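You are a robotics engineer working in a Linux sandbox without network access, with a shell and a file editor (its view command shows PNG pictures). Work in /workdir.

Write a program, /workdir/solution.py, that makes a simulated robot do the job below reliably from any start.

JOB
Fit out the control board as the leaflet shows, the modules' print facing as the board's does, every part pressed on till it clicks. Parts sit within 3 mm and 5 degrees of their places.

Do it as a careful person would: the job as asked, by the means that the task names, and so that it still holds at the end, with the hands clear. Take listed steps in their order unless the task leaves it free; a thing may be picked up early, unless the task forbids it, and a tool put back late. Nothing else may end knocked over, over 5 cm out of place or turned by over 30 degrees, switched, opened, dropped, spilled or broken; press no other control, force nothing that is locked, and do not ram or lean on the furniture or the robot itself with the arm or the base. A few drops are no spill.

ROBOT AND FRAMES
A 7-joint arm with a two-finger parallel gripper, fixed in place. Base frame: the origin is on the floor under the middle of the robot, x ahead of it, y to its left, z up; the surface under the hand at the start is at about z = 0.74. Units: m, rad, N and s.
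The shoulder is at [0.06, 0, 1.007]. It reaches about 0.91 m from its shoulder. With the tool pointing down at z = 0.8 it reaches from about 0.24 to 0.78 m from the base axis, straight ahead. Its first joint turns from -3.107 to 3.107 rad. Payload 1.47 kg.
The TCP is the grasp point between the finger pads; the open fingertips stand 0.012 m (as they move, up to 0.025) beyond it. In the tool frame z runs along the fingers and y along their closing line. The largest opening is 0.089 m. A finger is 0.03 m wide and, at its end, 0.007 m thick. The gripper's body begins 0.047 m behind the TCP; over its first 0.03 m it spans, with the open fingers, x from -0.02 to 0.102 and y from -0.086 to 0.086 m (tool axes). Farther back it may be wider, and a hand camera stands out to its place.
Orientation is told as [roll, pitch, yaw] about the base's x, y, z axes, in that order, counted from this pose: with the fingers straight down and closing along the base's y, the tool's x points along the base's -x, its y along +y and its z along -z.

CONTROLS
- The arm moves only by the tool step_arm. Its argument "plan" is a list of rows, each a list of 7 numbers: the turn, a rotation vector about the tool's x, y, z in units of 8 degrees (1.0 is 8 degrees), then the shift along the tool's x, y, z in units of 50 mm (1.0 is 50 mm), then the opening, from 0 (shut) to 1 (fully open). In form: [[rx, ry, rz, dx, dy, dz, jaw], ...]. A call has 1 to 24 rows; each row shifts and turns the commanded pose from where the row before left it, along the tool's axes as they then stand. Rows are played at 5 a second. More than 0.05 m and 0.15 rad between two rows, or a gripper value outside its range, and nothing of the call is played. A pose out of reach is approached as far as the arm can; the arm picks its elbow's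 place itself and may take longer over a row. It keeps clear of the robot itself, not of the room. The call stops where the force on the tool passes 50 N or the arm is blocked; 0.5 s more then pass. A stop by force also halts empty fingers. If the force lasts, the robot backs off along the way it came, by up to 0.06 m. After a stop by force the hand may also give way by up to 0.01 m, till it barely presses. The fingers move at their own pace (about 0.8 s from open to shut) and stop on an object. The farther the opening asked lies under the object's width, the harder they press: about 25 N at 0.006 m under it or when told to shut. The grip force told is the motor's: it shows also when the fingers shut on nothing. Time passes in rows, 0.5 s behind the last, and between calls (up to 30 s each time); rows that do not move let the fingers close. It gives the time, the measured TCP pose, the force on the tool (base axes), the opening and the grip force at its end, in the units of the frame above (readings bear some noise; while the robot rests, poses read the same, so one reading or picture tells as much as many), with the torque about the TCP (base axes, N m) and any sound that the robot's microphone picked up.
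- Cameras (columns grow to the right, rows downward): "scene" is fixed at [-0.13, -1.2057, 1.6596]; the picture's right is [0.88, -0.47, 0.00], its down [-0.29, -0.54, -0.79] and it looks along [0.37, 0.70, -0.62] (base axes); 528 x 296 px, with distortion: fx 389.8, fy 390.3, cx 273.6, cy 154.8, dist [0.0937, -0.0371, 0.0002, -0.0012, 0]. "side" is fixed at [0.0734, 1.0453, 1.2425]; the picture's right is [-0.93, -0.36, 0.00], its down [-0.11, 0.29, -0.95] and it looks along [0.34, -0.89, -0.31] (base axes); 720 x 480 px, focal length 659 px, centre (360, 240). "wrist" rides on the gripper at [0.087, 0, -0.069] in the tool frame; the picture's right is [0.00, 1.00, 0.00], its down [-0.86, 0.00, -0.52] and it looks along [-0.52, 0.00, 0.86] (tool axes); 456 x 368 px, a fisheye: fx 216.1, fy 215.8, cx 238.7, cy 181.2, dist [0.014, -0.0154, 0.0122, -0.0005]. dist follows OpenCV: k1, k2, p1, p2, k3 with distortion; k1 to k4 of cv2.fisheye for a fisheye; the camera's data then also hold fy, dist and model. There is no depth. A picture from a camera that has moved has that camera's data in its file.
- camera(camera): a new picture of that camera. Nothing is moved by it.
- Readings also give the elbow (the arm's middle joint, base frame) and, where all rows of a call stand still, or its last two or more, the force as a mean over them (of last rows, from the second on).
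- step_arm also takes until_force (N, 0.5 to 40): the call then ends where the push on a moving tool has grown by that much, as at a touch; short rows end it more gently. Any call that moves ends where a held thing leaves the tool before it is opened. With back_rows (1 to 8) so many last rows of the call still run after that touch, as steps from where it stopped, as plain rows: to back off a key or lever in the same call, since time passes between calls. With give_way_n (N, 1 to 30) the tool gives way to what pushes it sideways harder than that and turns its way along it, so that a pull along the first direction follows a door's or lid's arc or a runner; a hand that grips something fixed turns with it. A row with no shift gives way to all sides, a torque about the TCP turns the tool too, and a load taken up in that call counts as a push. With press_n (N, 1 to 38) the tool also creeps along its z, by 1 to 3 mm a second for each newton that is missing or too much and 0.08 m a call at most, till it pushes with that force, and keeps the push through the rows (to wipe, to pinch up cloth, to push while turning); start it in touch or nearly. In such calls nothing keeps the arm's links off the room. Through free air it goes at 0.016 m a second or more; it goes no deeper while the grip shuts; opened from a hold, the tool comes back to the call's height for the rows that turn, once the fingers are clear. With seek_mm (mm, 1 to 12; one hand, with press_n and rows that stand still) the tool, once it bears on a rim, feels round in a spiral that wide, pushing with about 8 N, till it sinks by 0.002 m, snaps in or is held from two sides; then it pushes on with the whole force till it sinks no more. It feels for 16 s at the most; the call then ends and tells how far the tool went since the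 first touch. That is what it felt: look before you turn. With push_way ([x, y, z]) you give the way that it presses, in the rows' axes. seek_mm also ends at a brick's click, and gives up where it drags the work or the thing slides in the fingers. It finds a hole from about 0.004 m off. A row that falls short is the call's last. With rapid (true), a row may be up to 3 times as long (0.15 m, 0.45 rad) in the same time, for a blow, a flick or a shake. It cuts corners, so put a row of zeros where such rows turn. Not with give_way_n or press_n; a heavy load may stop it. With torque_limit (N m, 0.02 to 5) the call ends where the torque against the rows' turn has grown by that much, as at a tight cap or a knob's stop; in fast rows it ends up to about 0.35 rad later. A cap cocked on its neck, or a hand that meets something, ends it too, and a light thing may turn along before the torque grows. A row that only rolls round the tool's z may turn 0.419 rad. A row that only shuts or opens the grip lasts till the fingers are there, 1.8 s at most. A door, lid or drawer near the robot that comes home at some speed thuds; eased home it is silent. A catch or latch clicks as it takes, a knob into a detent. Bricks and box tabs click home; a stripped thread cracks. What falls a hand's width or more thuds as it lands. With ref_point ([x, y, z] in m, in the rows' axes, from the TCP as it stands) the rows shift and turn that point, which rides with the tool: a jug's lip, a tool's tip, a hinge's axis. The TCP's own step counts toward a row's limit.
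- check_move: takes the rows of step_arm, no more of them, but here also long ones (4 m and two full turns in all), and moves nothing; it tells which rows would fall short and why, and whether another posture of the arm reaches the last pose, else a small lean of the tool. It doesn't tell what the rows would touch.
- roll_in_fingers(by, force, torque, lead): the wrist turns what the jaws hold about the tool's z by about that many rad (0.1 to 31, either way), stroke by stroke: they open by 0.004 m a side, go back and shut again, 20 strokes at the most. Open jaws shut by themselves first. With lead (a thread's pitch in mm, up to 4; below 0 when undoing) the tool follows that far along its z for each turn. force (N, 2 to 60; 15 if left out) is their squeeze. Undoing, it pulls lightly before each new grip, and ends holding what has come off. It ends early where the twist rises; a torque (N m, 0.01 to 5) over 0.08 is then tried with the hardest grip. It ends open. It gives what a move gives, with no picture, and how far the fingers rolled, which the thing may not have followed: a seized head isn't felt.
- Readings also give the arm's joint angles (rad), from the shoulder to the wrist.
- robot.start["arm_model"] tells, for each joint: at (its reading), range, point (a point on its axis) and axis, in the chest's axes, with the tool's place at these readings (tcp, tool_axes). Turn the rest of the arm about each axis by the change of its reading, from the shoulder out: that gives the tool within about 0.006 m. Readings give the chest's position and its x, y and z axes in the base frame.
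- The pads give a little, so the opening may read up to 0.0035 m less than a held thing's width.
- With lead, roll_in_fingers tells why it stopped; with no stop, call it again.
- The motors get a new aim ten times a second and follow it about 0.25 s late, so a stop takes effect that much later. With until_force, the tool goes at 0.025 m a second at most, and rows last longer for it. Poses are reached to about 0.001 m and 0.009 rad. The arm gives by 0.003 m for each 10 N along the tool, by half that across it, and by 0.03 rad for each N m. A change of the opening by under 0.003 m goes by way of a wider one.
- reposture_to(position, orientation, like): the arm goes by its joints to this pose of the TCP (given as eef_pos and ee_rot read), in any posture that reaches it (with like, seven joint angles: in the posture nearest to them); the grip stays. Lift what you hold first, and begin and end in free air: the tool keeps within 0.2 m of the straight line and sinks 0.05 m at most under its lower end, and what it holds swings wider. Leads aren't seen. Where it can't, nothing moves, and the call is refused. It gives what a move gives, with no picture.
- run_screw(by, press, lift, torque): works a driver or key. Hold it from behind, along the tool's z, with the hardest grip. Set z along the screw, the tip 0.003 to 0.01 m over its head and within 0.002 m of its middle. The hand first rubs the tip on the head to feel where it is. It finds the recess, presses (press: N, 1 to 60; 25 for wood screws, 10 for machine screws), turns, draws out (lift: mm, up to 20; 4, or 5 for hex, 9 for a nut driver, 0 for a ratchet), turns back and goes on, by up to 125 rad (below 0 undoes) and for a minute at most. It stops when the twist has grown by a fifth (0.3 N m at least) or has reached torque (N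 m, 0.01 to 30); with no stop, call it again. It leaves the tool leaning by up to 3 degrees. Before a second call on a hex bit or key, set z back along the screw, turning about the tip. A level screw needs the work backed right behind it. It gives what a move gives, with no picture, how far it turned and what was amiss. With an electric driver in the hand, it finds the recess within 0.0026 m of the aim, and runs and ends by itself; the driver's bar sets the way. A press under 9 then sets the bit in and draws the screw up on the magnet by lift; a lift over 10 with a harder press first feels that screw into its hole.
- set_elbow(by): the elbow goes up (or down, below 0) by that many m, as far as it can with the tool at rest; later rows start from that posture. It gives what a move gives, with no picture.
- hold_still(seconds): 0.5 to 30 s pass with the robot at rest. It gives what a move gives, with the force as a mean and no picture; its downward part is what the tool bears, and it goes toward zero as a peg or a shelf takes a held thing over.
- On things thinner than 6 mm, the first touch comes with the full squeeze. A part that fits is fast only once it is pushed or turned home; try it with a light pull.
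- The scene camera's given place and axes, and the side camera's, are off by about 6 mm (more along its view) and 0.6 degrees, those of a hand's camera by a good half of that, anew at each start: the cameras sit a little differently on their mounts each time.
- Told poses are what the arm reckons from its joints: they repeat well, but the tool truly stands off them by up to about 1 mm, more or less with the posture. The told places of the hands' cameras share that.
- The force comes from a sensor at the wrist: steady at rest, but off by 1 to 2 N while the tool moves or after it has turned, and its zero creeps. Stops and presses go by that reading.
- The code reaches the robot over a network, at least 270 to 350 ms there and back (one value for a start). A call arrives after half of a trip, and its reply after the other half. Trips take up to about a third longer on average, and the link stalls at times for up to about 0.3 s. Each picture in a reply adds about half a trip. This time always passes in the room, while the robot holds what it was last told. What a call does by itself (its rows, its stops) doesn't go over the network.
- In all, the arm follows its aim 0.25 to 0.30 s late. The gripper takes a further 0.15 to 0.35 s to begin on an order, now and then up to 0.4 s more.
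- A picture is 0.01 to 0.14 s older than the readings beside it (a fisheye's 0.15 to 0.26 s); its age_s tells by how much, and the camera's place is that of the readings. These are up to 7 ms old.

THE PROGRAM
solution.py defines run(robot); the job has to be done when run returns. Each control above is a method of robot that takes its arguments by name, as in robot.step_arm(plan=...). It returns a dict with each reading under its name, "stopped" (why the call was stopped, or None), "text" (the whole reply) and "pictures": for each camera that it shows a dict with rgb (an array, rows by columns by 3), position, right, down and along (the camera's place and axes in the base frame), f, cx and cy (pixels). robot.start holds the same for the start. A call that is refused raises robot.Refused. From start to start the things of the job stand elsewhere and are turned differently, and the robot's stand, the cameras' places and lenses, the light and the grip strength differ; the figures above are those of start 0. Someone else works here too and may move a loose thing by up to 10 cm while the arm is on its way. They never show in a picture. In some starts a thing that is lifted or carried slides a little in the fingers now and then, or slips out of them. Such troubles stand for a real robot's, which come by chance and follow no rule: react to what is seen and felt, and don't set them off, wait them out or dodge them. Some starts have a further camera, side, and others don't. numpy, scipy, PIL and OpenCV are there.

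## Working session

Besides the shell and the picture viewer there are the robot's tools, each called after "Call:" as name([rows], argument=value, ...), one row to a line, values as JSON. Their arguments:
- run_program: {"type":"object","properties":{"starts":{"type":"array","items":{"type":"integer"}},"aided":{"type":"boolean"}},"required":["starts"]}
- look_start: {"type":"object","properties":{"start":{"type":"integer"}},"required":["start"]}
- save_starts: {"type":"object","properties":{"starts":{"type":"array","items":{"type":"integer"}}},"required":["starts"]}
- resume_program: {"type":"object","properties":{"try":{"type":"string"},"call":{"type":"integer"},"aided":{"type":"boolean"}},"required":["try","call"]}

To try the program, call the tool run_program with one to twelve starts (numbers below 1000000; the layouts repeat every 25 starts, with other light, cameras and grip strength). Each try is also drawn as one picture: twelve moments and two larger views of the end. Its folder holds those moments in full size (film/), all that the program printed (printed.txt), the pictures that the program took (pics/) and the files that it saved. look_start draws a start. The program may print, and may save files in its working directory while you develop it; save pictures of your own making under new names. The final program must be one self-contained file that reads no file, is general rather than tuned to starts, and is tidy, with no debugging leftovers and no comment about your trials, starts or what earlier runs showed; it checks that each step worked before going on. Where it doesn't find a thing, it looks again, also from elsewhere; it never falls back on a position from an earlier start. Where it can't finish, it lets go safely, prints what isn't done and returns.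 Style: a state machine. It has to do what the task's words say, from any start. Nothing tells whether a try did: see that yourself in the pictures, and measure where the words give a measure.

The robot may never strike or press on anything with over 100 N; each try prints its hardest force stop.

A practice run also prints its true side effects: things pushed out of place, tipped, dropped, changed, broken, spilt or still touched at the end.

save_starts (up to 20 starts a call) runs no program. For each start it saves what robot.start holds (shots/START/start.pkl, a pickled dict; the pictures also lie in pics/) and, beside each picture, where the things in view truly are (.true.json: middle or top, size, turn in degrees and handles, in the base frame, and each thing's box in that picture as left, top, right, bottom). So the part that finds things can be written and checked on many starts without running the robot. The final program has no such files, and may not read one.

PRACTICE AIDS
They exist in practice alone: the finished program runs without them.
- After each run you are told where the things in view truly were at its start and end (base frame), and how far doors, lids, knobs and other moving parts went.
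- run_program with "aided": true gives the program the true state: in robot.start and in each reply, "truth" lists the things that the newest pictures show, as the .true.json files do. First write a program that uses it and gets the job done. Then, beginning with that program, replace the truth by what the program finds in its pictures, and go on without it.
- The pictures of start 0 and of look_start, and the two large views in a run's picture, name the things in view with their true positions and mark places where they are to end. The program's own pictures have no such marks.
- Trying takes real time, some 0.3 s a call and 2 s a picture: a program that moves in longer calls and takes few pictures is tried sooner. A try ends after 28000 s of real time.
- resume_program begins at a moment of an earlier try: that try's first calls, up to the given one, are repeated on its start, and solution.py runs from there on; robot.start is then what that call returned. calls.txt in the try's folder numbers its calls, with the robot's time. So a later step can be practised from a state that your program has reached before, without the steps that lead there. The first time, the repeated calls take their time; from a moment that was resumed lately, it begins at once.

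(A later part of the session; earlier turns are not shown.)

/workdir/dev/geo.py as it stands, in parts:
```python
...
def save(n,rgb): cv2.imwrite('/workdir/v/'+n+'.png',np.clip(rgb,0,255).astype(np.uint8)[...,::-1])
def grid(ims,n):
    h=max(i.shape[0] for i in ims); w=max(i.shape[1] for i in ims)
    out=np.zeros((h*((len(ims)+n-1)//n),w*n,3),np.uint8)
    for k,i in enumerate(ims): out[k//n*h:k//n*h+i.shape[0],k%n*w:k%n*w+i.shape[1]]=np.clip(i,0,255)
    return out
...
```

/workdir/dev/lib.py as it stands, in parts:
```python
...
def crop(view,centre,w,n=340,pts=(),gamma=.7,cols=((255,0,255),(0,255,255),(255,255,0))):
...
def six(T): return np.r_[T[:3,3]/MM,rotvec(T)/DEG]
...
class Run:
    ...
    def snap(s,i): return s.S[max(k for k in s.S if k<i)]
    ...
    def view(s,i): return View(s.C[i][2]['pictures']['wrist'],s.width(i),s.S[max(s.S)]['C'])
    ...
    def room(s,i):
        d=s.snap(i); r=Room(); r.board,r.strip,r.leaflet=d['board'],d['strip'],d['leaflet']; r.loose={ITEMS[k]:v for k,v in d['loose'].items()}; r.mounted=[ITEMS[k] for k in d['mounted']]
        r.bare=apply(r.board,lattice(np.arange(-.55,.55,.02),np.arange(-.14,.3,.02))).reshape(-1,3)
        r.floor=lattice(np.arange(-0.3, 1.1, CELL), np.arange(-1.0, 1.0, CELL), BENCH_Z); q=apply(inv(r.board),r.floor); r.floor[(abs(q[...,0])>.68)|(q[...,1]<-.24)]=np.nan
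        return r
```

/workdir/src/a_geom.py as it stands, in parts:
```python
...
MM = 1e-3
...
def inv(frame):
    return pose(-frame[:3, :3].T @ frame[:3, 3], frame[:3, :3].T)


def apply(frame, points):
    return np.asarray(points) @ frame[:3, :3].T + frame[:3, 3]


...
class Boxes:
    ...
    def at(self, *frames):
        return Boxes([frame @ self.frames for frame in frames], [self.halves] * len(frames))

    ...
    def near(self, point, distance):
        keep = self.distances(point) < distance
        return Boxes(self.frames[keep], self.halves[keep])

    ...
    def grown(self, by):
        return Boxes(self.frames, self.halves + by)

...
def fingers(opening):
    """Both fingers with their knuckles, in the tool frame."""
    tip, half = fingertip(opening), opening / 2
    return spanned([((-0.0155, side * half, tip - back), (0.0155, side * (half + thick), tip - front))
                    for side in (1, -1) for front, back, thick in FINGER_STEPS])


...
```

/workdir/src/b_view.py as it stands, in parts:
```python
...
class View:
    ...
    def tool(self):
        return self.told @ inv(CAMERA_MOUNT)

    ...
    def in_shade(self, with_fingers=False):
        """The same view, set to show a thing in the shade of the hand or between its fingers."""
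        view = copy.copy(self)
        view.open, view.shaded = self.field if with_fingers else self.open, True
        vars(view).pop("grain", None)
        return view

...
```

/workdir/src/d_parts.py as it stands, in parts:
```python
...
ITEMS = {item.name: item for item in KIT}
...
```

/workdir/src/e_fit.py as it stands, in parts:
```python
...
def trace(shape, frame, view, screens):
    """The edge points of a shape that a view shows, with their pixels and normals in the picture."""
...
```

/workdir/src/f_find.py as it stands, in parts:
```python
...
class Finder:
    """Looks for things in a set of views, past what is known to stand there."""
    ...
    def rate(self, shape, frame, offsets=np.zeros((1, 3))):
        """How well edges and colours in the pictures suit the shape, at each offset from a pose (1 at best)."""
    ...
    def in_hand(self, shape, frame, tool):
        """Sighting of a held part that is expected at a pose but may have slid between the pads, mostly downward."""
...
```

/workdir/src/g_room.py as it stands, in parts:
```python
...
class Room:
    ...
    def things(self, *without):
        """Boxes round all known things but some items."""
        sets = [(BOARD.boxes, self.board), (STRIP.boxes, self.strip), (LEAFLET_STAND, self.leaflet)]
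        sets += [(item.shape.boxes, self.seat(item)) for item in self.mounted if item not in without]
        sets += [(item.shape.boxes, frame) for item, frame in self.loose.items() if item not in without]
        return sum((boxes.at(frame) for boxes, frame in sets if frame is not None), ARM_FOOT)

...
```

Call:
run_program(starts=[1,2,6,8,13,18,19,42], aided=true)

```text
start 1: the program ran to its end; ended at 839 s after 393 calls; force stops 0; side effects: none; picture: runs/014_start1/film.png
truly, at the start (base frame, m): circuit breaker middle [0.512, 0.661, 0.775], turned 95.0 degrees; power supply middle [0.769, 0.158, 0.776], turned 40.0 degrees; logic controller middle [0.741, -0.194, 0.771], turned 132.0 degrees; input module middle [0.658, -0.164, 0.769], turned 133.0 degrees; output module middle [0.361, 0.117, 0.769], turned -99.0 degrees; terminal block middle [0.53, 0.387, 0.762], turned 27.0 degrees; terminal block middle [0.653, 0.005, 0.762], turned -32.0 degrees; terminal block middle [0.469, 0.038, 0.762], turned -71.0 degrees; fuse base middle [0.453, 0.519, 0.756], turned -144.0 degrees; relay base middle [0.293, 0.324, 0.754], turned -154.0 degrees; relay base middle [0.36, 0.273, 0.754], turned 119.0 degrees; button board middle [0.556, -0.088, 0.76], turned -43.0 degrees; terminal plug middle [0.23, 0.455, 0.752], turned -101.0 degrees; terminal plug middle [0.722, 0.196, 0.752], turned 21.0 degrees; memory module middle [0.094, 0.445, 0.755], turned 24.0 degrees; relay middle [0.207, 0.649, 0.76], turned 2.0 degrees
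truly, at the end (base frame, m): circuit breaker middle [0.497, 0.29, 0.789], turned -45.0 degrees; power supply middle [0.531, 0.255, 0.79], turned -45.0 degrees; logic controller middle [0.578, 0.208, 0.785], turned -45.0 degrees; input module middle [0.619, 0.168, 0.783], turned -45.0 degrees; output module middle [0.646, 0.14, 0.783], turned -45.0 degrees; terminal block middle [0.408, 0.22, 0.776], turned -45.0 degrees; terminal block middle [0.426, 0.202, 0.776], turned -45.0 degrees; terminal block middle [0.445, 0.183, 0.776], turned -45.0 degrees; fuse base middle [0.464, 0.164, 0.77], turned -45.0 degrees; relay base middle [0.488, 0.14, 0.768], turned -45.0 degrees; relay base middle [0.516, 0.111, 0.768], turned -45.0 degrees; button board middle [0.557, 0.071, 0.774], turned -45.0 degrees; terminal plug middle [0.623, 0.165, 0.817], turned 135.0 degrees; terminal plug middle [0.649, 0.138, 0.817], turned 135.0 degrees; memory module middle [0.595, 0.193, 0.824], turned 134.0 degrees; relay middle [0.517, 0.112, 0.795], turned 135.0 degrees
mounted 18 clock 839.3 real 1169 {'SURVEY': 1, 'APPROACH': 21, 'SET_DOWN': 2, 'SEARCH': 1}

start 2: the program ran to its end; ended at 901 s after 421 calls; force stops 0; side effects: none; picture: runs/014_start2/film.png
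truly, at the start (base frame, m): circuit breaker middle [0.22, 0.498, 0.775], turned -65.0 degrees; power supply middle [0.853, -0.204, 0.776], turned 5.0 degrees; logic controller middle [0.763, 0.129, 0.771], turned 27.0 degrees; input module middle [0.638, -0.173, 0.769], turned -148.0 degrees; output module middle [0.7, -0.019, 0.769], turned 102.0 degrees; terminal block middle [0.233, 0.377, 0.762], turned -45.0 degrees; terminal block middle [0.86, -0.119, 0.762], turned -121.0 degrees; terminal block middle [0.402, 0.069, 0.762], turned 28.0 degrees; fuse base middle [0.22, 0.295, 0.756], turned -124.0 degrees; relay base middle [0.396, 0.62, 0.754], turned -175.0 degrees; relay base middle [0.247, 0.638, 0.754], turned -14.0 degrees; button board middle [0.522, -0.034, 0.76], turned 143.0 degrees; terminal plug middle [0.53, 0.446, 0.752], turned -113.0 degrees; terminal plug middle [0.643, 0.322, 0.752], turned -36.0 degrees; memory module middle [0.352, 0.401, 0.755], turned -140.0 degrees; relay middle [0.183, 0.348, 0.76], turned -124.0 degrees
truly, at the end (base frame, m): circuit breaker middle [0.497, 0.29, 0.789], turned -45.0 degrees; power supply middle [0.531, 0.255, 0.79], turned -45.0 degrees; logic controller middle [0.578, 0.208, 0.785], turned -45.0 degrees; input module middle [0.619, 0.167, 0.783], turned -45.0 degrees; output module middle [0.646, 0.14, 0.783], turned -45.0 degrees; terminal block middle [0.408, 0.22, 0.776], turned -45.0 degrees; terminal block middle [0.426, 0.202, 0.776], turned -45.0 degrees; terminal block middle [0.445, 0.183, 0.776], turned -45.0 degrees; fuse base middle [0.464, 0.164, 0.77], turned -45.0 degrees; relay base middle [0.489, 0.14, 0.768], turned -45.0 degrees; relay base middle [0.517, 0.111, 0.768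], turned -45.0 degrees; button board middle [0.557, 0.071, 0.774], turned -45.0 degrees; terminal plug middle [0.649, 0.138, 0.817], turned -45.0 degrees; terminal plug middle [0.622, 0.165, 0.817], turned -45.0 degrees; memory module middle [0.595, 0.192, 0.824], turned 135.0 degrees; relay middle [0.489, 0.14, 0.795], turned 135.0 degrees
mounted 18 clock 900.4 real 1287 {'SURVEY': 1, 'SEARCH': 2, 'APPROACH': 23, 'SET_DOWN': 4}

start 6: the program ran to its end; ended at 966 s after 456 calls; force stops 0; side effects: none; picture: runs/014_start6/film.png
truly, at the start (base frame, m): circuit breaker middle [0.368, 0.427, 0.775], turned 122.0 degrees; power supply middle [0.764, 0.072, 0.776], turned -139.0 degrees; logic controller middle [0.785, -0.009, 0.771], turned 53.0 degrees; input module middle [0.837, 0.124, 0.769], turned 108.0 degrees; output module middle [0.694, 0.146, 0.769], turned -123.0 degrees; terminal block middle [0.221, 0.371, 0.762], turned 167.0 degrees; terminal block middle [0.689, 0.002, 0.762], turned 143.0 degrees; terminal block middle [0.293, 0.572, 0.762], turned -92.0 degrees; fuse base middle [0.498, 0.549, 0.756], turned 125.0 degrees; relay base middle [0.327, 0.482, 0.754], turned 160.0 degrees; relay base middle [0.298, 0.348, 0.754], turned -145.0 degrees; button board middle [0.564, 0.003, 0.76], turned -3.0 degrees; terminal plug middle [0.48, 0.45, 0.747], turned 139.0 degrees; terminal plug middle [0.719, 0.293, 0.752], turned -123.0 degrees; memory module middle [0.339, 0.732, 0.755], turned -65.0 degrees; relay middle [0.193, 0.499, 0.76], turned -123.0 degrees
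truly, at the end (base frame, m): circuit breaker middle [0.497, 0.36, 0.789], turned -45.0 degrees; power supply middle [0.531, 0.326, 0.79], turned -45.0 degrees; logic controller middle [0.578, 0.279, 0.785], turned -45.0 degrees; input module middle [0.619, 0.238, 0.783], turned -45.0 degrees; output module middle [0.646, 0.211, 0.783], turned -45.0 degrees; terminal block middle [0.408, 0.291, 0.776], turned -45.0 degrees; terminal block middle [0.426, 0.272, 0.776], turned -45.0 degrees; terminal block middle [0.445, 0.254, 0.776], turned -45.0 degrees; fuse base middle [0.464, 0.235, 0.77], turned -45.0 degrees; relay base middle [0.488, 0.21, 0.768], turned -45.0 degrees; relay base middle [0.517, 0.182, 0.768], turned -45.0 degrees; button board middle [0.557, 0.142, 0.774], turned -45.0 degrees; terminal plug middle [0.649, 0.209, 0.817], turned 135.0 degrees; terminal plug middle [0.622, 0.235, 0.817], turned -45.0 degrees; memory module middle [0.595, 0.263, 0.824], turned -45.0 degrees; relay middle [0.517, 0.182, 0.795], turned -45.0 degrees
mounted 18 clock 965.4 real 1278 {'SURVEY': 1, 'APPROACH': 26, 'SEARCH': 2, 'SET_DOWN': 6}

start 8: the program ran to its end; ended at 907 s after 430 calls; force stops 0; side effects: none; picture: runs/014_start8/film.png
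truly, at the start (base frame, m): circuit breaker middle [0.239, 0.354, 0.775], turned 61.0 degrees; power supply middle [0.907, 0.049, 0.776], turned -28.0 degrees; logic controller middle [0.575, 0.037, 0.771], turned -83.0 degrees; input module middle [0.842, 0.108, 0.769], turned -92.0 degrees; output module middle [0.74, -0.114, 0.769], turned -142.0 degrees; terminal block middle [0.314, 0.373, 0.762], turned 88.0 degrees; terminal block middle [0.629, -0.029, 0.762], turned -22.0 degrees; terminal block middle [0.151, 0.406, 0.762], turned -35.0 degrees; fuse base middle [0.247, 0.746, 0.756], turned 131.0 degrees; relay base middle [0.244, 0.55, 0.754], turned -116.0 degrees; relay base middle [0.145, 0.552, 0.754], turned -134.0 degrees; button board middle [0.758, -0.016, 0.76], turned 167.0 degrees; terminal plug middle [0.188, 0.611, 0.752], turned -101.0 degrees; terminal plug middle [0.324, 0.479, 0.752], turned -35.0 degrees; memory module middle [0.524, 0.499, 0.755], turned 73.0 degrees; relay middle [0.359, 0.711, 0.76], turned -94.0 degrees
truly, at the end (base frame, m): circuit breaker middle [0.46, 0.397, 0.789], turned -45.0 degrees; power supply middle [0.496, 0.361, 0.79], turned -45.0 degrees; logic controller middle [0.543, 0.314, 0.785], turned -45.0 degrees; input module middle [0.584, 0.273, 0.783], turned -45.0 degrees; output module middle [0.611, 0.246, 0.783], turned -45.0 degrees; terminal block middle [0.372, 0.326, 0.776], turned -45.0 degrees; terminal block middle [0.391, 0.308, 0.776], turned -45.0 degrees; terminal block middle [0.41, 0.289, 0.776], turned -45.0 degrees; fuse base middle [0.428, 0.27, 0.77], turned -46.0 degrees; relay base middle [0.452, 0.246, 0.768], turned -45.0 degrees; relay base middle [0.481, 0.217,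 0.768], turned -45.0 degrees; button board middle [0.521, 0.177, 0.774], turned -45.0 degrees; terminal plug middle [0.614, 0.244, 0.817], turned -45.0 degrees; terminal plug middle [0.587, 0.271, 0.817], turned 135.0 degrees; memory module middle [0.56, 0.298, 0.824], turned 136.0 degrees; relay middle [0.453, 0.247, 0.795], turned -45.0 degrees
mounted 18 clock 906.4 real 1216 {'SURVEY': 1, 'SEARCH': 2, 'APPROACH': 24, 'SET_DOWN': 5}

start 13: the program ran to its end; ended at 1334 s after 656 calls; force stops 0; side effects: board cpu on the floor; picture: runs/014_start13/film.png
truly, at the start (base frame, m): circuit breaker middle [0.37, 0.262, 0.775], turned -9.0 degrees; power supply middle [0.848, -0.012, 0.776], turned 17.0 degrees; logic controller middle [0.539, -0.046, 0.771], turned -59.0 degrees; input module middle [0.664, -0.115, 0.769], turned 152.0 degrees; output module middle [0.796, 0.069, 0.769], turned -178.0 degrees; terminal block middle [0.253, 0.468, 0.762], turned -18.0 degrees; terminal block middle [0.664, -0.025, 0.762], turned -33.0 degrees; terminal block middle [0.234, 0.384, 0.762], turned -120.0 degrees; fuse base middle [0.344, 0.389, 0.756], turned -149.0 degrees; relay base middle [0.263, 0.286, 0.754], turned -84.0 degrees; relay base middle [0.544, 0.533, 0.754], turned -162.0 degrees; button board middle [0.782, -0.124, 0.76], turned -47.0 degrees; terminal plug middle [0.601, 0.299, 0.747], turned 41.0 degrees; terminal plug middle [0.436, 0.331, 0.752], turned -102.0 degrees; memory module middle [0.21, 0.312, 0.755], turned 162.0 degrees; relay middle [0.576, 0.399, 0.76], turned 100.0 degrees
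truly, at the end (base frame, m): circuit breaker middle [0.532, 0.254, 0.789], turned -45.0 degrees; power supply middle [0.567, 0.219, 0.791], turned -45.0 degrees; logic controller middle [0.199, -0.713, 0.035], turned 157.0 degrees; input module middle [0.655, 0.132, 0.783], turned -45.0 degrees; output module middle [0.681, 0.105, 0.783], turned -45.0 degrees; terminal block middle [0.443, 0.185, 0.776], turned -45.0 degrees; terminal block middle [0.462, 0.166, 0.776], turned -45.0 degrees; terminal block middle [0.48, 0.148, 0.776], turned -45.0 degrees; fuse base middle [0.499, 0.129, 0.77], turned -45.0 degrees; relay base middle [0.524, 0.104, 0.768], turned -45.0 degrees; relay base middle [0.552, 0.076, 0.768], turned -45.0 degrees; button board middle [0.592, 0.036, 0.774], turned -45.0 degrees; terminal plug middle [0.685, 0.102, 0.817], turned -45.0 degrees; terminal plug middle [0.658, 0.129, 0.817], turned -45.0 degrees; memory module middle [0.21, 0.312, 0.755], turned 162.0 degrees; relay middle [0.553, 0.076, 0.795], turned 135.0 degrees
Not done: the logic controller is not mounted; it was not found.
Not done: the memory module is not mounted; the logic controller is not on the board.
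mounted 16 clock 1333.5 real 1808 {'SURVEY': 7, 'APPROACH': 30, 'SEARCH': 21, 'SET_DOWN': 5}

start 18: the program ran to its end; ended at 1081 s after 503 calls; force stops 0; side effects: none; picture: runs/014_start18/film.png
truly, at the start (base frame, m): circuit breaker middle [0.361, 0.459, 0.775], turned 17.0 degrees; power supply middle [0.83, -0.095, 0.776], turned -157.0 degrees; logic controller middle [0.71, 0.004, 0.771], turned -104.0 degrees; input module middle [0.811, 0.115, 0.769], turned 7.0 degrees; output module middle [0.485, 0.068, 0.769], turned 142.0 degrees; terminal block middle [0.337, 0.233, 0.762], turned -64.0 degrees; terminal block middle [0.613, 0.034, 0.762], turned -31.0 degrees; terminal block middle [0.216, 0.315, 0.762], turned 5.0 degrees; fuse base middle [0.265, 0.502, 0.756], turned 119.0 degrees; relay base middle [0.582, 0.418, 0.754], turned 8.0 degrees; relay base middle [0.415, 0.672, 0.754], turned 125.0 degrees; button board middle [0.856, 0.262, 0.76], turned 155.0 degrees; terminal plug middle [0.206, 0.676, 0.752], turned 144.0 degrees; terminal plug middle [0.728, 0.285, 0.752], turned -30.0 degrees; memory module middle [0.424, 0.412, 0.745], turned -56.0 degrees; relay middle [0.204, 0.524, 0.76], turned -72.0 degrees
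truly, at the end (base frame, m): circuit breaker middle [0.496, 0.361, 0.789], turned -45.0 degrees; power supply middle [0.531, 0.326, 0.79], turned -45.0 degrees; logic controller middle [0.578, 0.279, 0.785], turned -45.0 degrees; input module middle [0.619, 0.238, 0.783], turned -45.0 degrees; output module middle [0.646, 0.211, 0.783], turned -45.0 degrees; terminal block middle [0.408, 0.291, 0.776], turned -45.0 degrees; terminal block middle [0.426, 0.272, 0.776], turned -45.0 degrees; terminal block middle [0.445, 0.254, 0.776], turned -45.0 degrees; fuse base middle [0.464, 0.235, 0.77], turned -45.0 degrees; relay base middle [0.488, 0.211, 0.768], turned -45.0 degrees; relay base middle [0.517, 0.182, 0.768], turned -45.0 degrees; button board middle [0.557, 0.142, 0.774], turned -45.0 degrees; terminal plug middle [0.649, 0.209, 0.817], turned 135.0 degrees; terminal plug middle [0.622, 0.235, 0.817], turned 135.0 degrees; memory module middle [0.595, 0.263, 0.824], turned -45.0 degrees; relay middle [0.488, 0.211, 0.795], turned 135.0 degrees
mounted 18 clock 1080.5 real 1487 {'SURVEY': 1, 'APPROACH': 27, 'SET_DOWN': 8, 'RETRY': 2, 'SEARCH': 2}

start 19: the program ran to its end; ended at 948 s after 453 calls; force stops 0; side effects: none; picture: runs/014_start19/film.png
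truly, at the start (base frame, m): circuit breaker middle [0.258, 0.316, 0.775], turned -83.0 degrees; power supply middle [0.84, 0.009, 0.776], turned -176.0 degrees; logic controller middle [0.809, -0.12, 0.771], turned -82.0 degrees; input module middle [0.848, -0.22, 0.769], turned -175.0 degrees; output module middle [0.542, 0.018, 0.769], turned -175.0 degrees; terminal block middle [0.41, 0.236, 0.762], turned 150.0 degrees; terminal block middle [0.765, 0.066, 0.762], turned -32.0 degrees; terminal block middle [0.457, 0.124, 0.762], turned 46.0 degrees; fuse base middle [0.349, 0.278, 0.756], turned 101.0 degrees; relay base middle [0.261, 0.599, 0.754], turned -41.0 degrees; relay base middle [0.191, 0.474, 0.754], turned -20.0 degrees; button board middle [0.694, -0.063, 0.76], turned -106.0 degrees; terminal plug middle [0.549, 0.374, 0.759], turned 85.0 degrees; terminal plug middle [0.626, 0.388, 0.752], turned -105.0 degrees; memory module middle [0.572, 0.52, 0.755], turned -66.0 degrees; relay middle [0.407, 0.4, 0.76], turned -81.0 degrees
truly, at the end (base frame, m): circuit breaker middle [0.567, 0.29, 0.789], turned -45.0 degrees; power supply middle [0.602, 0.255, 0.79], turned -45.0 degrees; logic controller middle [0.649, 0.208, 0.785], turned -45.0 degrees; input module middle [0.69, 0.167, 0.783], turned -45.0 degrees; output module middle [0.717, 0.14, 0.783], turned -45.0 degrees; terminal block middle [0.479, 0.22, 0.776], turned -45.0 degrees; terminal block middle [0.497, 0.201, 0.776], turned -45.0 degrees; terminal block middle [0.515, 0.183, 0.776], turned -45.0 degrees; fuse base middle [0.535, 0.164, 0.77], turned -45.0 degrees; relay base middle [0.559, 0.14, 0.768], turned -45.0 degrees; relay base middle [0.587, 0.112, 0.768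], turned -45.0 degrees; button board middle [0.628, 0.071, 0.774], turned -45.0 degrees; terminal plug middle [0.72, 0.138, 0.817], turned -45.0 degrees; terminal plug middle [0.693, 0.165, 0.817], turned -45.0 degrees; memory module middle [0.665, 0.192, 0.824], turned 135.0 degrees; relay middle [0.587, 0.112, 0.795], turned 135.0 degrees
mounted 18 clock 947.9 real 1333 {'SURVEY': 1, 'SEARCH': 1, 'APPROACH': 25, 'SET_DOWN': 7}

start 42: the program ran to its end; ended at 841 s after 393 calls; force stops 0; side effects: none; picture: runs/014_start42/film.png
truly, at the start (base frame, m): circuit breaker middle [0.423, 0.2, 0.775], turned -174.0 degrees; power supply middle [0.532, -0.345, 0.776], turned -3.0 degrees; logic controller middle [0.296, -0.355, 0.771], turned -65.0 degrees; input module middle [0.525, -0.515, 0.769], turned 167.0 degrees; output module middle [0.62, -0.353, 0.769], turned 157.0 degrees; terminal block middle [0.334, 0.081, 0.762], turned 109.0 degrees; terminal block middle [0.464, -0.35, 0.762], turned 61.0 degrees; terminal block middle [0.314, -0.094, 0.762], turned -150.0 degrees; fuse base middle [0.717, 0.194, 0.756], turned 158.0 degrees; relay base middle [0.418, 0.039, 0.754], turned 126.0 degrees; relay base middle [0.484, 0.264, 0.754], turned 99.0 degrees; button board middle [0.434, -0.523, 0.76], turned -158.0 degrees; terminal plug middle [0.668, 0.13, 0.752], turned -126.0 degrees; terminal plug middle [0.469, 0.134, 0.752], turned 106.0 degrees; memory module middle [0.31, 0.176, 0.755], turned -153.0 degrees; relay middle [0.488, 0.084, 0.76], turned 103.0 degrees
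truly, at the end (base frame, m): circuit breaker middle [0.506, -0.046, 0.789], turned -90.0 degrees; power supply middle [0.506, -0.096, 0.79], turned -90.0 degrees; logic controller middle [0.506, -0.162, 0.785], turned -90.0 degrees; input module middle [0.506, -0.22, 0.783], turned -90.0 degrees; output module middle [0.506, -0.258, 0.783], turned -90.0 degrees; terminal block middle [0.394, -0.033, 0.776], turned -90.0 degrees; terminal block middle [0.394, -0.059, 0.776], turned -90.0 degrees; terminal block middle [0.394, -0.085, 0.776], turned -91.0 degrees; fuse base middle [0.394, -0.112, 0.77], turned -90.0 degrees; relay base middle [0.394, -0.147, 0.768], turned -90.0 degrees; relay base middle [0.394, -0.186, 0.768], turned -90.0 degrees; button board middle [0.394, -0.244, 0.774], turned -90.0 degrees; terminal plug middle [0.506, -0.262, 0.817], turned 90.0 degrees; terminal plug middle [0.507, -0.224, 0.817], turned -90.0 degrees; memory module middle [0.506, -0.184, 0.824], turned -90.0 degrees; relay middle [0.394, -0.147, 0.795], turned 90.0 degrees
mounted 18 clock 841.0 real 1177 {'SURVEY': 1, 'APPROACH': 21, 'SET_DOWN': 3}
```

```bash
cd /workdir; W=170 dev/L 014_start13 'APPROACH logic' 32; cat > dev/Q <<'E'
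#!/bin/bash
# unusual lines only
for d in /workdir/runs/$1; do echo "== $(basename $d)"; /workdir/dev/L $(basename $d) | grep -v -e ' seat ' -e 'part True' -e 'grasp w.*CARRY' -e '16} off.*heard snap' -e 'hold 0\.[2-9]. \[-\?[01]\.[0-9]\? -\?0\.[0-9]\? -\?[01]\.[0-9]\? -\?0\.[0-9]\? -\?[012]\.' -e 'MOUNT' -e READ_KEY -e notch -e FIND_BOARD -e INSPECT -e FINISH -e SET_DOWN -e 'REGRIP t0' -e 'travel True' -e 'until_force: 3.0} off \[[^ ]* [^ ]* -\?[01]\.' -e '^#[0-9] .*SURVEY' -e 'missing \[\]' | sed -e 's/array//g' -e 's/heard None//' -e 's/stopped in row//'| cut -c1-${W:-130}; done
E
chmod +x dev/Q
```

```text
#83 189s APPROACH logic controller MOUNT w50 o66 lean0 at [540.1 -46.2 787.1]
 #85 part True 0.84 [0.3 0.1 0. 0. 0. -0.3] TRUE d[-1. -1. 0.5] yaw-0 tilt0
 #87 part True 0.72 [-0. 0.4 0. 0. 0. 0.1] TRUE d[-1. -1.4 0.5] yaw-0 tilt0
 #90 {} off [102.6 -206.1 100.3 -0.3 0. -13.7] F [0.0, -0.1, -0.2] w 0.0 heard thud, thud, thud stopped in row 10: the held thing left the tool; the commanded pose is now
 grasp w 0.0 20.0 CARRY
 LOSE logic controller [540.8 -45.3 854.4]
#92 210s SEARCH 
 anywhere logic controller 0.00 
#98 217s SEARCH 
#98 217s SURVEY 
 anywhere logic controller 0.72 (array([174.4, 156.5, 870. ]), up, array([0.8, -0.2, -0.5]))
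 board [566.6 141.1 740. -0. 0. -45. ] C [0.6 2.2 5.7 -0. -0. 0.2] missing [logic controller] cpu 13
#120 250s SEARCH 
 anywhere logic controller 0.00 
#126 269s SEARCH 
#126 269s SURVEY 
 anywhere logic controller 0.64 (array([65.8, 641.8, 868.3]), up, array([-0.5, -0.6, -0.6]))
 board [566.6 141.1 740. -0. 0. -45. ] C [0.6 2.2 5.7 -0. -0. 0.2] missing [logic controller] cpu 13
#148 304s SEARCH 
 anywhere logic controller 0.00 
#154 326s SEARCH 
#154 326s SURVEY 
 anywhere logic controller 0.41 (array([179.6, 184.1, 823.1]), up, array([0. , -0.1, 1. ]))
 board [566.6 141.1 740. -0. 0. -45. ] C [0.6 2.2 5.7 -0. -0. 0.2] missing [logic controller] cpu 11
#177 361s SEARCH 
 anywhere logic controller 0.00 
#183 378s SEARCH 
#183 378s SURVEY 
 anywhere logic controller 0.60 (array([58.8, 607.3, 871.8]), up, array([0.6, 0.4, -0.7]))
 board [566.6 141.1 740. -0. 0. -45. ] C [0.6 2.2 5.7 -0. -0. 0.2] missing [logic controller] cpu 15
#205 411s SEARCH 
 anywhere logic controller 0.00 
#211 432s SEARCH 
```

View /workdir/runs/014_start13/film.png

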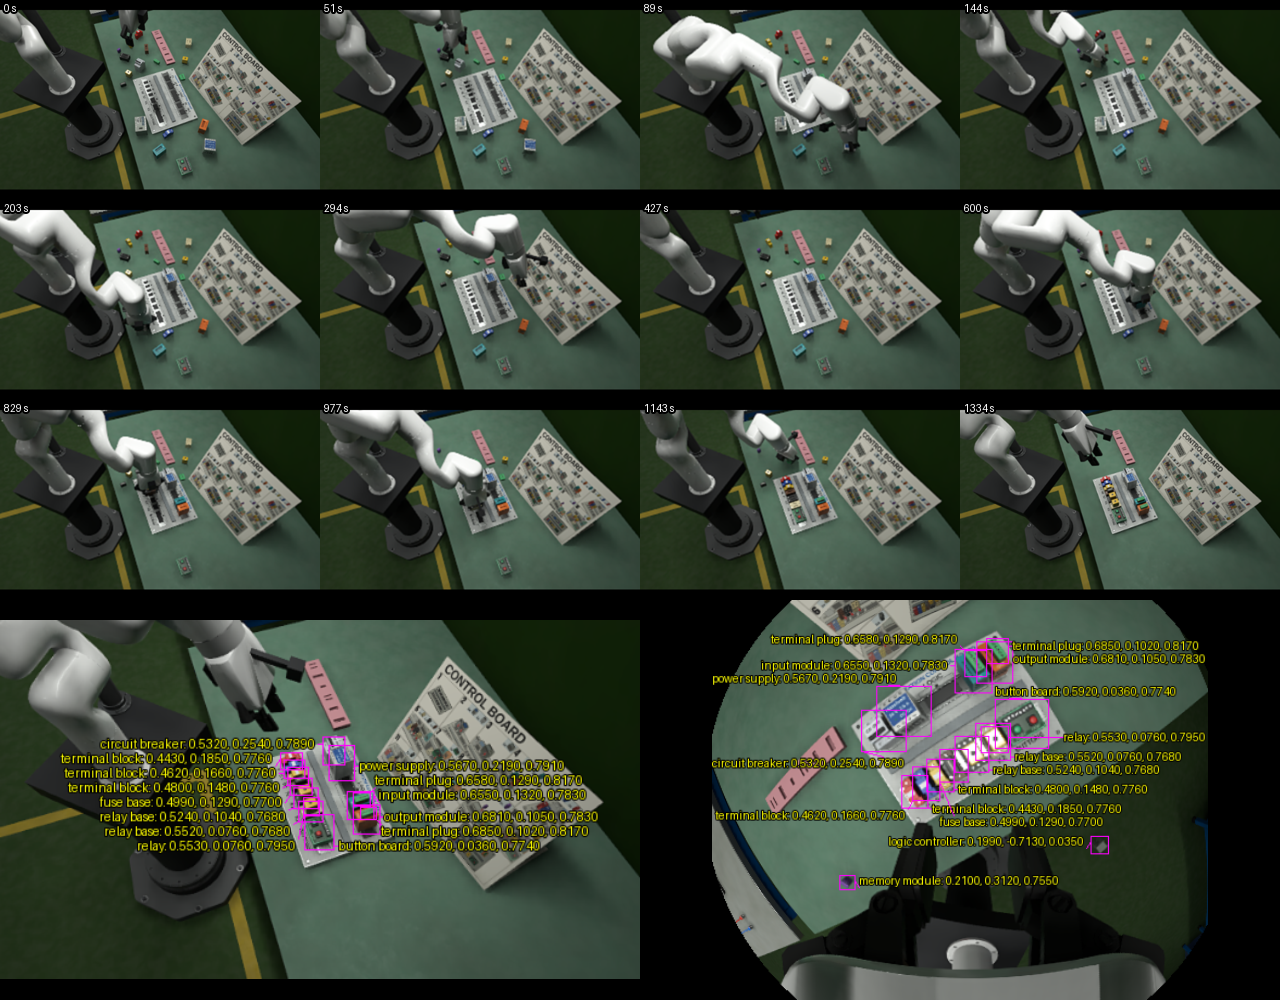

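```bash
cd /workdir; for s in 1 2 6 8 18 19 42; do dev/Q 014_start$s; done; dev/Q 014_start13 | grep -v -e 'anywhere logic' -e SURVEY -e SEARCH -e 'missing .logic'
```

```text
== 014_start1
 #35 {until_force: 3.0} off [-0.2 -1.6 2.1 0. 0.1 -0. ] F [-0.2, 0.3, 0.1] w 0.0359   7: touch
 #227 hold 0.17 [0. 0. 0. -0. -0. -0.] TRUE d[-0.4 -1.5 0.6] yaw-0 tilt0
 #310 reposture_to {} off [-10.3 2.7 48.4 0.1 -0.1 -2.2] F [0.0, -0.4, -0.8] w 0.0 heard thud the held thing left the tool; the co
 travel False 2 [594.1 193.1 890.8]
 LOSE memory module [588.8 202.3 856.6]
#312 674s SEARCH 
 anywhere memory module 0.74 (([475.5, 338. , 752. ]), up, ([0. , -0.1, 1. ]))
== 014_start2
 anywhere relay K1 0.48 (([318.9, 198.7, 752. ]), up, ([1., 0., 0.]))
 board [529.4 177.4 740. -0.1 0.1 -45. ] C [-1.9 1.7 -2.8 -0.1 0.2 -0.4] missing [relay K2] cpu 22
#22 34s SEARCH 
 anywhere relay K1 0.55 (([318.9, 198.4, 752. ]), up, ([1., 0., 0.]))
 #211 hold 0.08 [0. -0. 0. -0. -0. -0.] TRUE d[-0.2 -0.2 0.3] yaw1 tilt0
 #212 {until_force: 6.0} off [0.9 -0.3 9.4 0.1 -0.1 0.1] F [0.6, -0.5, -0.3] w 0.05   1: touch
 #224 part False 0.03 [0. 0. 0. 0. 0. 0.] 
 LOSE black relay base [394.7 620.6 740. ]
#225 496s SEARCH 
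 anywhere black relay base 0.86 (([450.8, 552.3, 740. ]), up, ([0., 0., 1.]))
#351 746s APPROACH relay K2 REGRIP t1 w30 o46 lean0 at [305.6 176.5 767.6]
#366 781s APPROACH relay K2 REGRIP t1 w30 o46 lean-30 at [348.4 370.8 772.4]
 #394 {press_n: 16} off [1.7 2.1 6.3 0.6 -0.1 0.2] F [-4.0, -1.2, 15.1] w 0.0296  
 #396 {press_n: 16, seek_mm: 3} off [2.3 -0.5 -0.4 -0.2 0.3 0.3] F [0.4, -0.1, 0.3] w 0.0296 heard snap  6: it sank and bears agai
== 014_start6
 #45 {until_force: 6.0} off F [-0.1, 0.6, -0.2] w 0.0559   12: touch
 LOSE power supply [763.8 72.1 740. ]
#46 106s SEARCH 
 anywhere power supply 0.78 (([763.4, 71.8, 740. ]), up, ([0., 0., 1.]))
 #285 part False 0.36 [0. 0. 0. 0. 0. 0.] TRUE d[-0.7 0.1 -0.3] yaw-0 tilt0
 LOSE input plug [718.5 292.5 740. ]
#286 619s SEARCH 
 anywhere input plug 0.79 (([718.8, 292.9, 740. ]), up, ([0., 0., 1.]))
#322 689s APPROACH output plug REGRIP t1 w35 o45 lean-22 at [480.4 449.4 775.5]
#336 720s APPROACH output plug REGRIP t1 w35 o51 lean-30 at [370.3 434.4 771.7]
 #378 hold 0.48 [-0.1 -1.1 -0.4 0. -0. 0. ] TRUE d[0.5 0.8 1.4] yaw-1 tilt2
== 014_start8
 anywhere relay K1 0.60 (([280. , 560. , 742.4]), up, ([-0.1, -0.5, 0.8]))
 board [495.5 281.9 740. 0. 0.1 -45. ] C [1.4 0.4 -5.9 -0.2 -0. -0.1] missing [relay K2] cpu 24
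#22 31s SEARCH 
 anywhere relay K1 0.51 (([314.1, 566.9, 749.2]), up, ([0. , -0.8, 0.6]))
 #54 hold 0.80 [-0.1 -0.2 -3.8 0.1 0.1 -0. ] TRUE d[1.2 1.1 2.8] yaw-0 tilt0
 #57 {until_force: 3.0} off [1.1 0.2 -2. 0.1 0. -0.2] F [-0.2, 0.2, -2.3] w 0.0499   12: touch
 #227 hold 0.07 [0. 0. 0. 0. -0. 0.] TRUE d[-2.1 -0.4 0.4] yaw-0 tilt1
#365 775s APPROACH relay K2 REGRIP t1 w24 o40 lean-0 at [293.5 561.4 772.1]
 #367 part False 0.20 [0. 0. 0. 0. 0. 0.] 
 LOSE relay K2 [314.1 566.9 749.2]
#368 781s SEARCH 
 anywhere relay K1 0.68 (([312.4, 569.1, 754.9]), up, ([0., 1., 0.]))
#374 790s APPROACH relay K2 REGRIP t1 w24 o40 lean-30 at [283.5 554.1 772.7]
 REFUSED reposture_to it found no way there; nothing moved
== 014_start18
 #211 hold 0.08 [-0. 0. 0. -0. 0. -0.] TRUE d[-0.2 -0. 0.7] yaw180 tilt0
 #213 {press_n: 16} off [0.4 -0.9 5.2 0.7 0.1 0.2] F [-6.7, -3.9, 15.3] w 0.0501  
 #215 {press_n: 16, seek_mm: 3} off [1. -1. 4.4 2.7 0.9 -1.3] F [-0.4, -0.6, 0.7] w 0.0501   6: it sank and bears again, or is hel
#215 478s RETRY 
#219 486s RETRY 
 LOSE black relay base [581.9 418.2 740. ]
#246 540s SEARCH 
 anywhere black relay base 0.91 (([581.6, 417.9, 740. ]), up, ([0., 0., 1.]))
#388 841s APPROACH memory module REGRIP t1 w20 o36 lean-30 at [413.3 424.1 771.9]
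 #421 part False 0.03 [0. 0. 0. 0. 0. 0.] 
 LOSE relay K1 [204.3 523.8 740. ]
#422 910s SEARCH 
 anywhere relay K1 0.72 (([275.1, 542.8, 754.9]), up, ([0., -1., 0.]))
#428 916s APPROACH relay K1 REGRIP t1 w24 o40 lean-30 at [242.6 540.9 772.7]
 REFUSED reposture_to it found no way there; nothing moved
 #474 {press_n: 16} off [0.2 1.6 7.4 0.3 -0.1 0.1] F [-3.8, -2.4, 15.3] w 0.0297  
 #476 {press_n: 16, seek_mm: 3} off [2. -0.1 0.5 0.1 0.1 0.3] F [0.1, -0.2, 0.0] w 0.0297 heard snap  6: it sank and bears again, 
== 014_start19
 anywhere input plug 0.73 (([547.2, 374.1, 746.4]), up, ([0.1, 0. , 1. ]))
 board [599.9 177. 740. -0. 0.1 -44.9] C [-0.5 2.9 -0. 0. -0. -0. ] missing [output plug] cpu 20
#23 33s SEARCH 
 anywhere input plug 0.72 (([547.1, 374. , 746.6]), up, ([0., 0., 1.]))
 #239 hold 0.08 [-0. 0. 0. 0. -0. 0.] TRUE d[0.1 0. 0.4] yaw0 tilt0
 #295 {press_n: 16} off [1.2 0.3 3. 0.1 -0.3 -0. ] F [-7.6, -2.8, 12.9] w 0.0501  
 #296 {press_n: 23} off [0.9 0.4 0.8 0.1 -0.3 -0.2] F [-13.0, -2.8, 22.9] w 0.0501 heard snap 
 #311 hold 0.37 [2.6 0.1 2.4 -0. -0.6 -0. ] TRUE d[-2. 0.7 -2.4] yaw-0 tilt0
 #377 {press_n: 16} off [1.3 3. 7. 0.6 -0.3 -0.2] F [-3.5, -1.2, 14.8] w 0.0296  
 #379 {press_n: 16, seek_mm: 3} off [2.2 0.7 0.3 -0.9 -0.2 -0.2] F [0.2, 0.1, -0.2] w 0.0296 heard snap  6: it sank and bears agai
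#399 836s APPROACH fuse REGRIP t1 w30 o46 lean7 at [656.6 323.5 769.2]
#413 867s APPROACH fuse REGRIP t1 w30 o46 lean-30 at [430.9 350.3 773. ]
== 014_start42
 #194 hold 0.08 [0. 0. 0. 0. 0. 0.] TRUE d[-1.2 0.2 1.5] yaw-0 tilt1
 #195 {until_force: 6.0} off [-0.4 1.2 9.6 -0.1 0.2 0.2] F [0.6, -1.7, 0.2] w 0.05   1: touch
 #302 hold 0.58 [1.7 0. -3.4 0. 5.8 0. ] TRUE d[-3.1 -0. 3.8] yaw-0 tilt1
 #304 {press_n: 16} off [0.2 2.8 3.7 0.5 -0. -0.1] F [-4.7, 1.0, 16.4] w 0.02  
 #306 {press_n: 16, seek_mm: 3} off [2.6 0.6 -2.3 0.8 -0. 0.1] F [0.4, -0.2, 0.4] w 0.02 heard snap  6: it sank and bears again, o
 #337 {press_n: 16} off [-1. 1.4 6.7 -0. 0.1 0.1] F [-5.7, 1.6, 15.5] w 0.0296  
 #339 {press_n: 16, seek_mm: 3} off [0.6 0.8 0.2 0.1 -0.9 0. ] F [-0.2, 0.0, 0.3] w 0.0296 heard snap  6: it sank and bears again,
#341 728s APPROACH fuse REGRIP t1 w30 o46 lean-7 at [306.4 -0.5 769.2]
#355 760s APPROACH fuse REGRIP t1 w30 o46 lean-30 at [425.1 -378.7 773. ]
== 014_start13
 #43 part False 0.12 [0. 0. 0. 0. 0. 0.] 
 LOSE power supply [848.4 -12. 740. ]
 anywhere power supply 0.78 (([859.3, -86.3, 740. ]), up, ([0., 0., 1.]))
 #90 {} off [102.6 -206.1 100.3 -0.3 0. -13.7] F [0.0, -0.1, -0.2] w 0.0 heard thud, thud, thud  10: the held thing left the tool;
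 LOSE logic controller [540.8 -45.3 854.4]
#240 483s APPROACH logic controller REGRIP t2 w70 o86 lean-22 at [134.9 225.1 840.8]
 #243 part False 0.20 [0. 0. 0. 0. 0. 0.] 
 LOSE logic controller [135.1 218. 854.2]
#250 500s APPROACH logic controller REGRIP t1 w50 o66 lean-15 at [162.1 229.8 848.3]
 #253 part False 0.03 [0. 0. 0. 0. 0. 0.] 
 LOSE logic controller [127.5 231.6 835.9]
 #263 part False 0.03 [0. 0. 0. 0. 0. 0.] 
 LOSE logic controller [154.9 213.5 768. ]
#270 531s APPROACH logic controller REGRIP t2 w70 o86 lean-30 at [127.3 242.9 860.4]
 #273 part False 0.30 [0. 0. 0. 0. 0. 0.] 
 LOSE logic controller [127.2 238.7 872.7]
#280 549s APPROACH logic controller REGRIP t1 w50 o66 lean0 at [155.8 210.6 843.8]
 #283 part False 0.03 [0. 0. 0. 0. 0. 0.] 
 LOSE logic controller [123.8 212.2 825.6]
 #407 hold 0.62 [-0.1 0.4 -6. -0. 0.6 0. ] TRUE d[-0.7 -0.6 0.4] yaw0 tilt2
 #409 hold 0.08 [-0. -0. 0. 0. -0. -0.] TRUE d[-0.9 -1.1 0.1] yaw-0 tilt2
 #424 {} off [-312.8 -55.1 88.6 0.2 -0.1 -40.2] F [0.3, 0.0, 1.0] w 0.0   10: the held thing left the tool; the commanded pose is 
 LOSE black relay base [264. 286.7 842.7]
 anywhere black relay base 0.87 (([252.9, 272.8, 740. ]), up, ([0., 0., 1.]))
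 #492 reposture_to {} off [-121.7 239.7 140.1 0.1 0.6 38.1] F [-0.9, 4.8, 2.0] w 0.0 heard thud the held thing left the tool; the 
 travel False 1 [321. 301.2 882.9]
 LOSE button board [580.9 235. 880.1]
 anywhere button board 0.00 (([516.2, 335.6, 740. ]), up, ([0., 0., 1.]))
#554 1118s APPROACH output plug REGRIP t1 w35 o51 lean22 at [605.5 301.8 774.3]
#568 1150s APPROACH output plug REGRIP t1 w35 o51 lean-30 at [402.1 337.5 771.7]
 #578 hold 0.74 [1.3 -0.1 -2.3 0. -1.3 0. ] TRUE d[-0.2 0.7 1.7] yaw1 tilt1
 #611 hold 0.45 [2.1 0.1 -0.5 -0. -4.4 -0. ] 
 #613 {press_n: 16} off [-0.2 2.7 8.3 0.1 -0.1 0.3] F [-4.8, -0.4, 15.3] w 0.0297  
 #615 {press_n: 16, seek_mm: 3} off [1.3 -0.4 1.7 -0.4 -0.1 -0.1] F [0.4, 0.1, -0.3] w 0.0297 heard snap  6: it sank and bears aga
```

```bash
cd /workdir/dev; cat > t_hv.py <<'E'
exec(open('lib.py').read())
ims=[]
for a in sys.argv[1:]:
    n,i=a.split(':'); i=int(i); r=Run(n); v=r.view(i).in_shade(True); d=r.snap(i); it=ITEMS[d['move'][0]]; F=v.tool@d['held']
    scr=fingers(d['move'][3]+.002).at(v.tool)+r.room(i).things().near(v.tool[:3,3],.12).grown(MM)
    f=Finder([v],r.pal,scr); g=f.in_hand(it.shape,F,v.tool); print(a,it.name,'%.2f %.2f'%(f.rate(it.shape,F)[0],g.score),six(inv(F)@g.frame))
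    c=apply(F,it.shape.middle); w=3*max(it.shape.half)
    ims.append(np.vstack([crop(v,c,w,300,gamma=.5),crop(v,c,w,300,[trace(it.shape,G,v,scr)[0] for G in (F,g.frame)],gamma=.5)]))
save('a',grid(ims,5))
E
python t_hv.py 014_start42:300 014_start42:302 012_start17:402 014_start13:611 012_start17:418
cat > t.py <<'E'
exec(open('lib.py').read())
r=Run('012_start17')
for i in (113,114,115,116,118,122,130,143):
    t=r.C[i][2].get('truth')
    if t: print(i,[ (x['centre'],x['yaw'],x['tilt']) for x in t if x['name']=='terminal block'][:1])
E
python t.py
```

```text
014_start42:300 memory module 0.57 0.57 [ 0.57  0.11 -0.04  0.01 -0.06 -0.  ]
014_start42:302 memory module 0.53 0.57 [ 3.11 -0.04 -5.05  0.    7.94  0.  ]
012_start17:402 memory module 0.57 0.68 [ 0.72 -0.11  1.77  0.01 -5.47  0.  ]
014_start13:611 relay K1 0.37 0.45 [ 1.76  0.36 -0.89 -0.04 -4.35 -0.02]
012_start17:418 relay K1 0.40 0.41 [-0.08  0.34 -0.11 -0.04  0.09 -0.01]
113 [([0.335, 0.081, 0.876], 109.0, 0)]
114 [([0.344, 0.195, 0.762], -171.0, 0)]
115 [([0.344, 0.195, 0.762], -171.0, 0)]
116 [([0.344, 0.195, 0.762], -171.0, 0)]
118 [([0.344, 0.195, 0.762], -171.0, 0)]
122 [([0.344, 0.195, 0.762], -171.0, 0)]
130 [([0.344, 0.195, 0.762], -171.0, 0)]
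143 [([0.344, 0.195, 0.762], -171.0, 0)]
```

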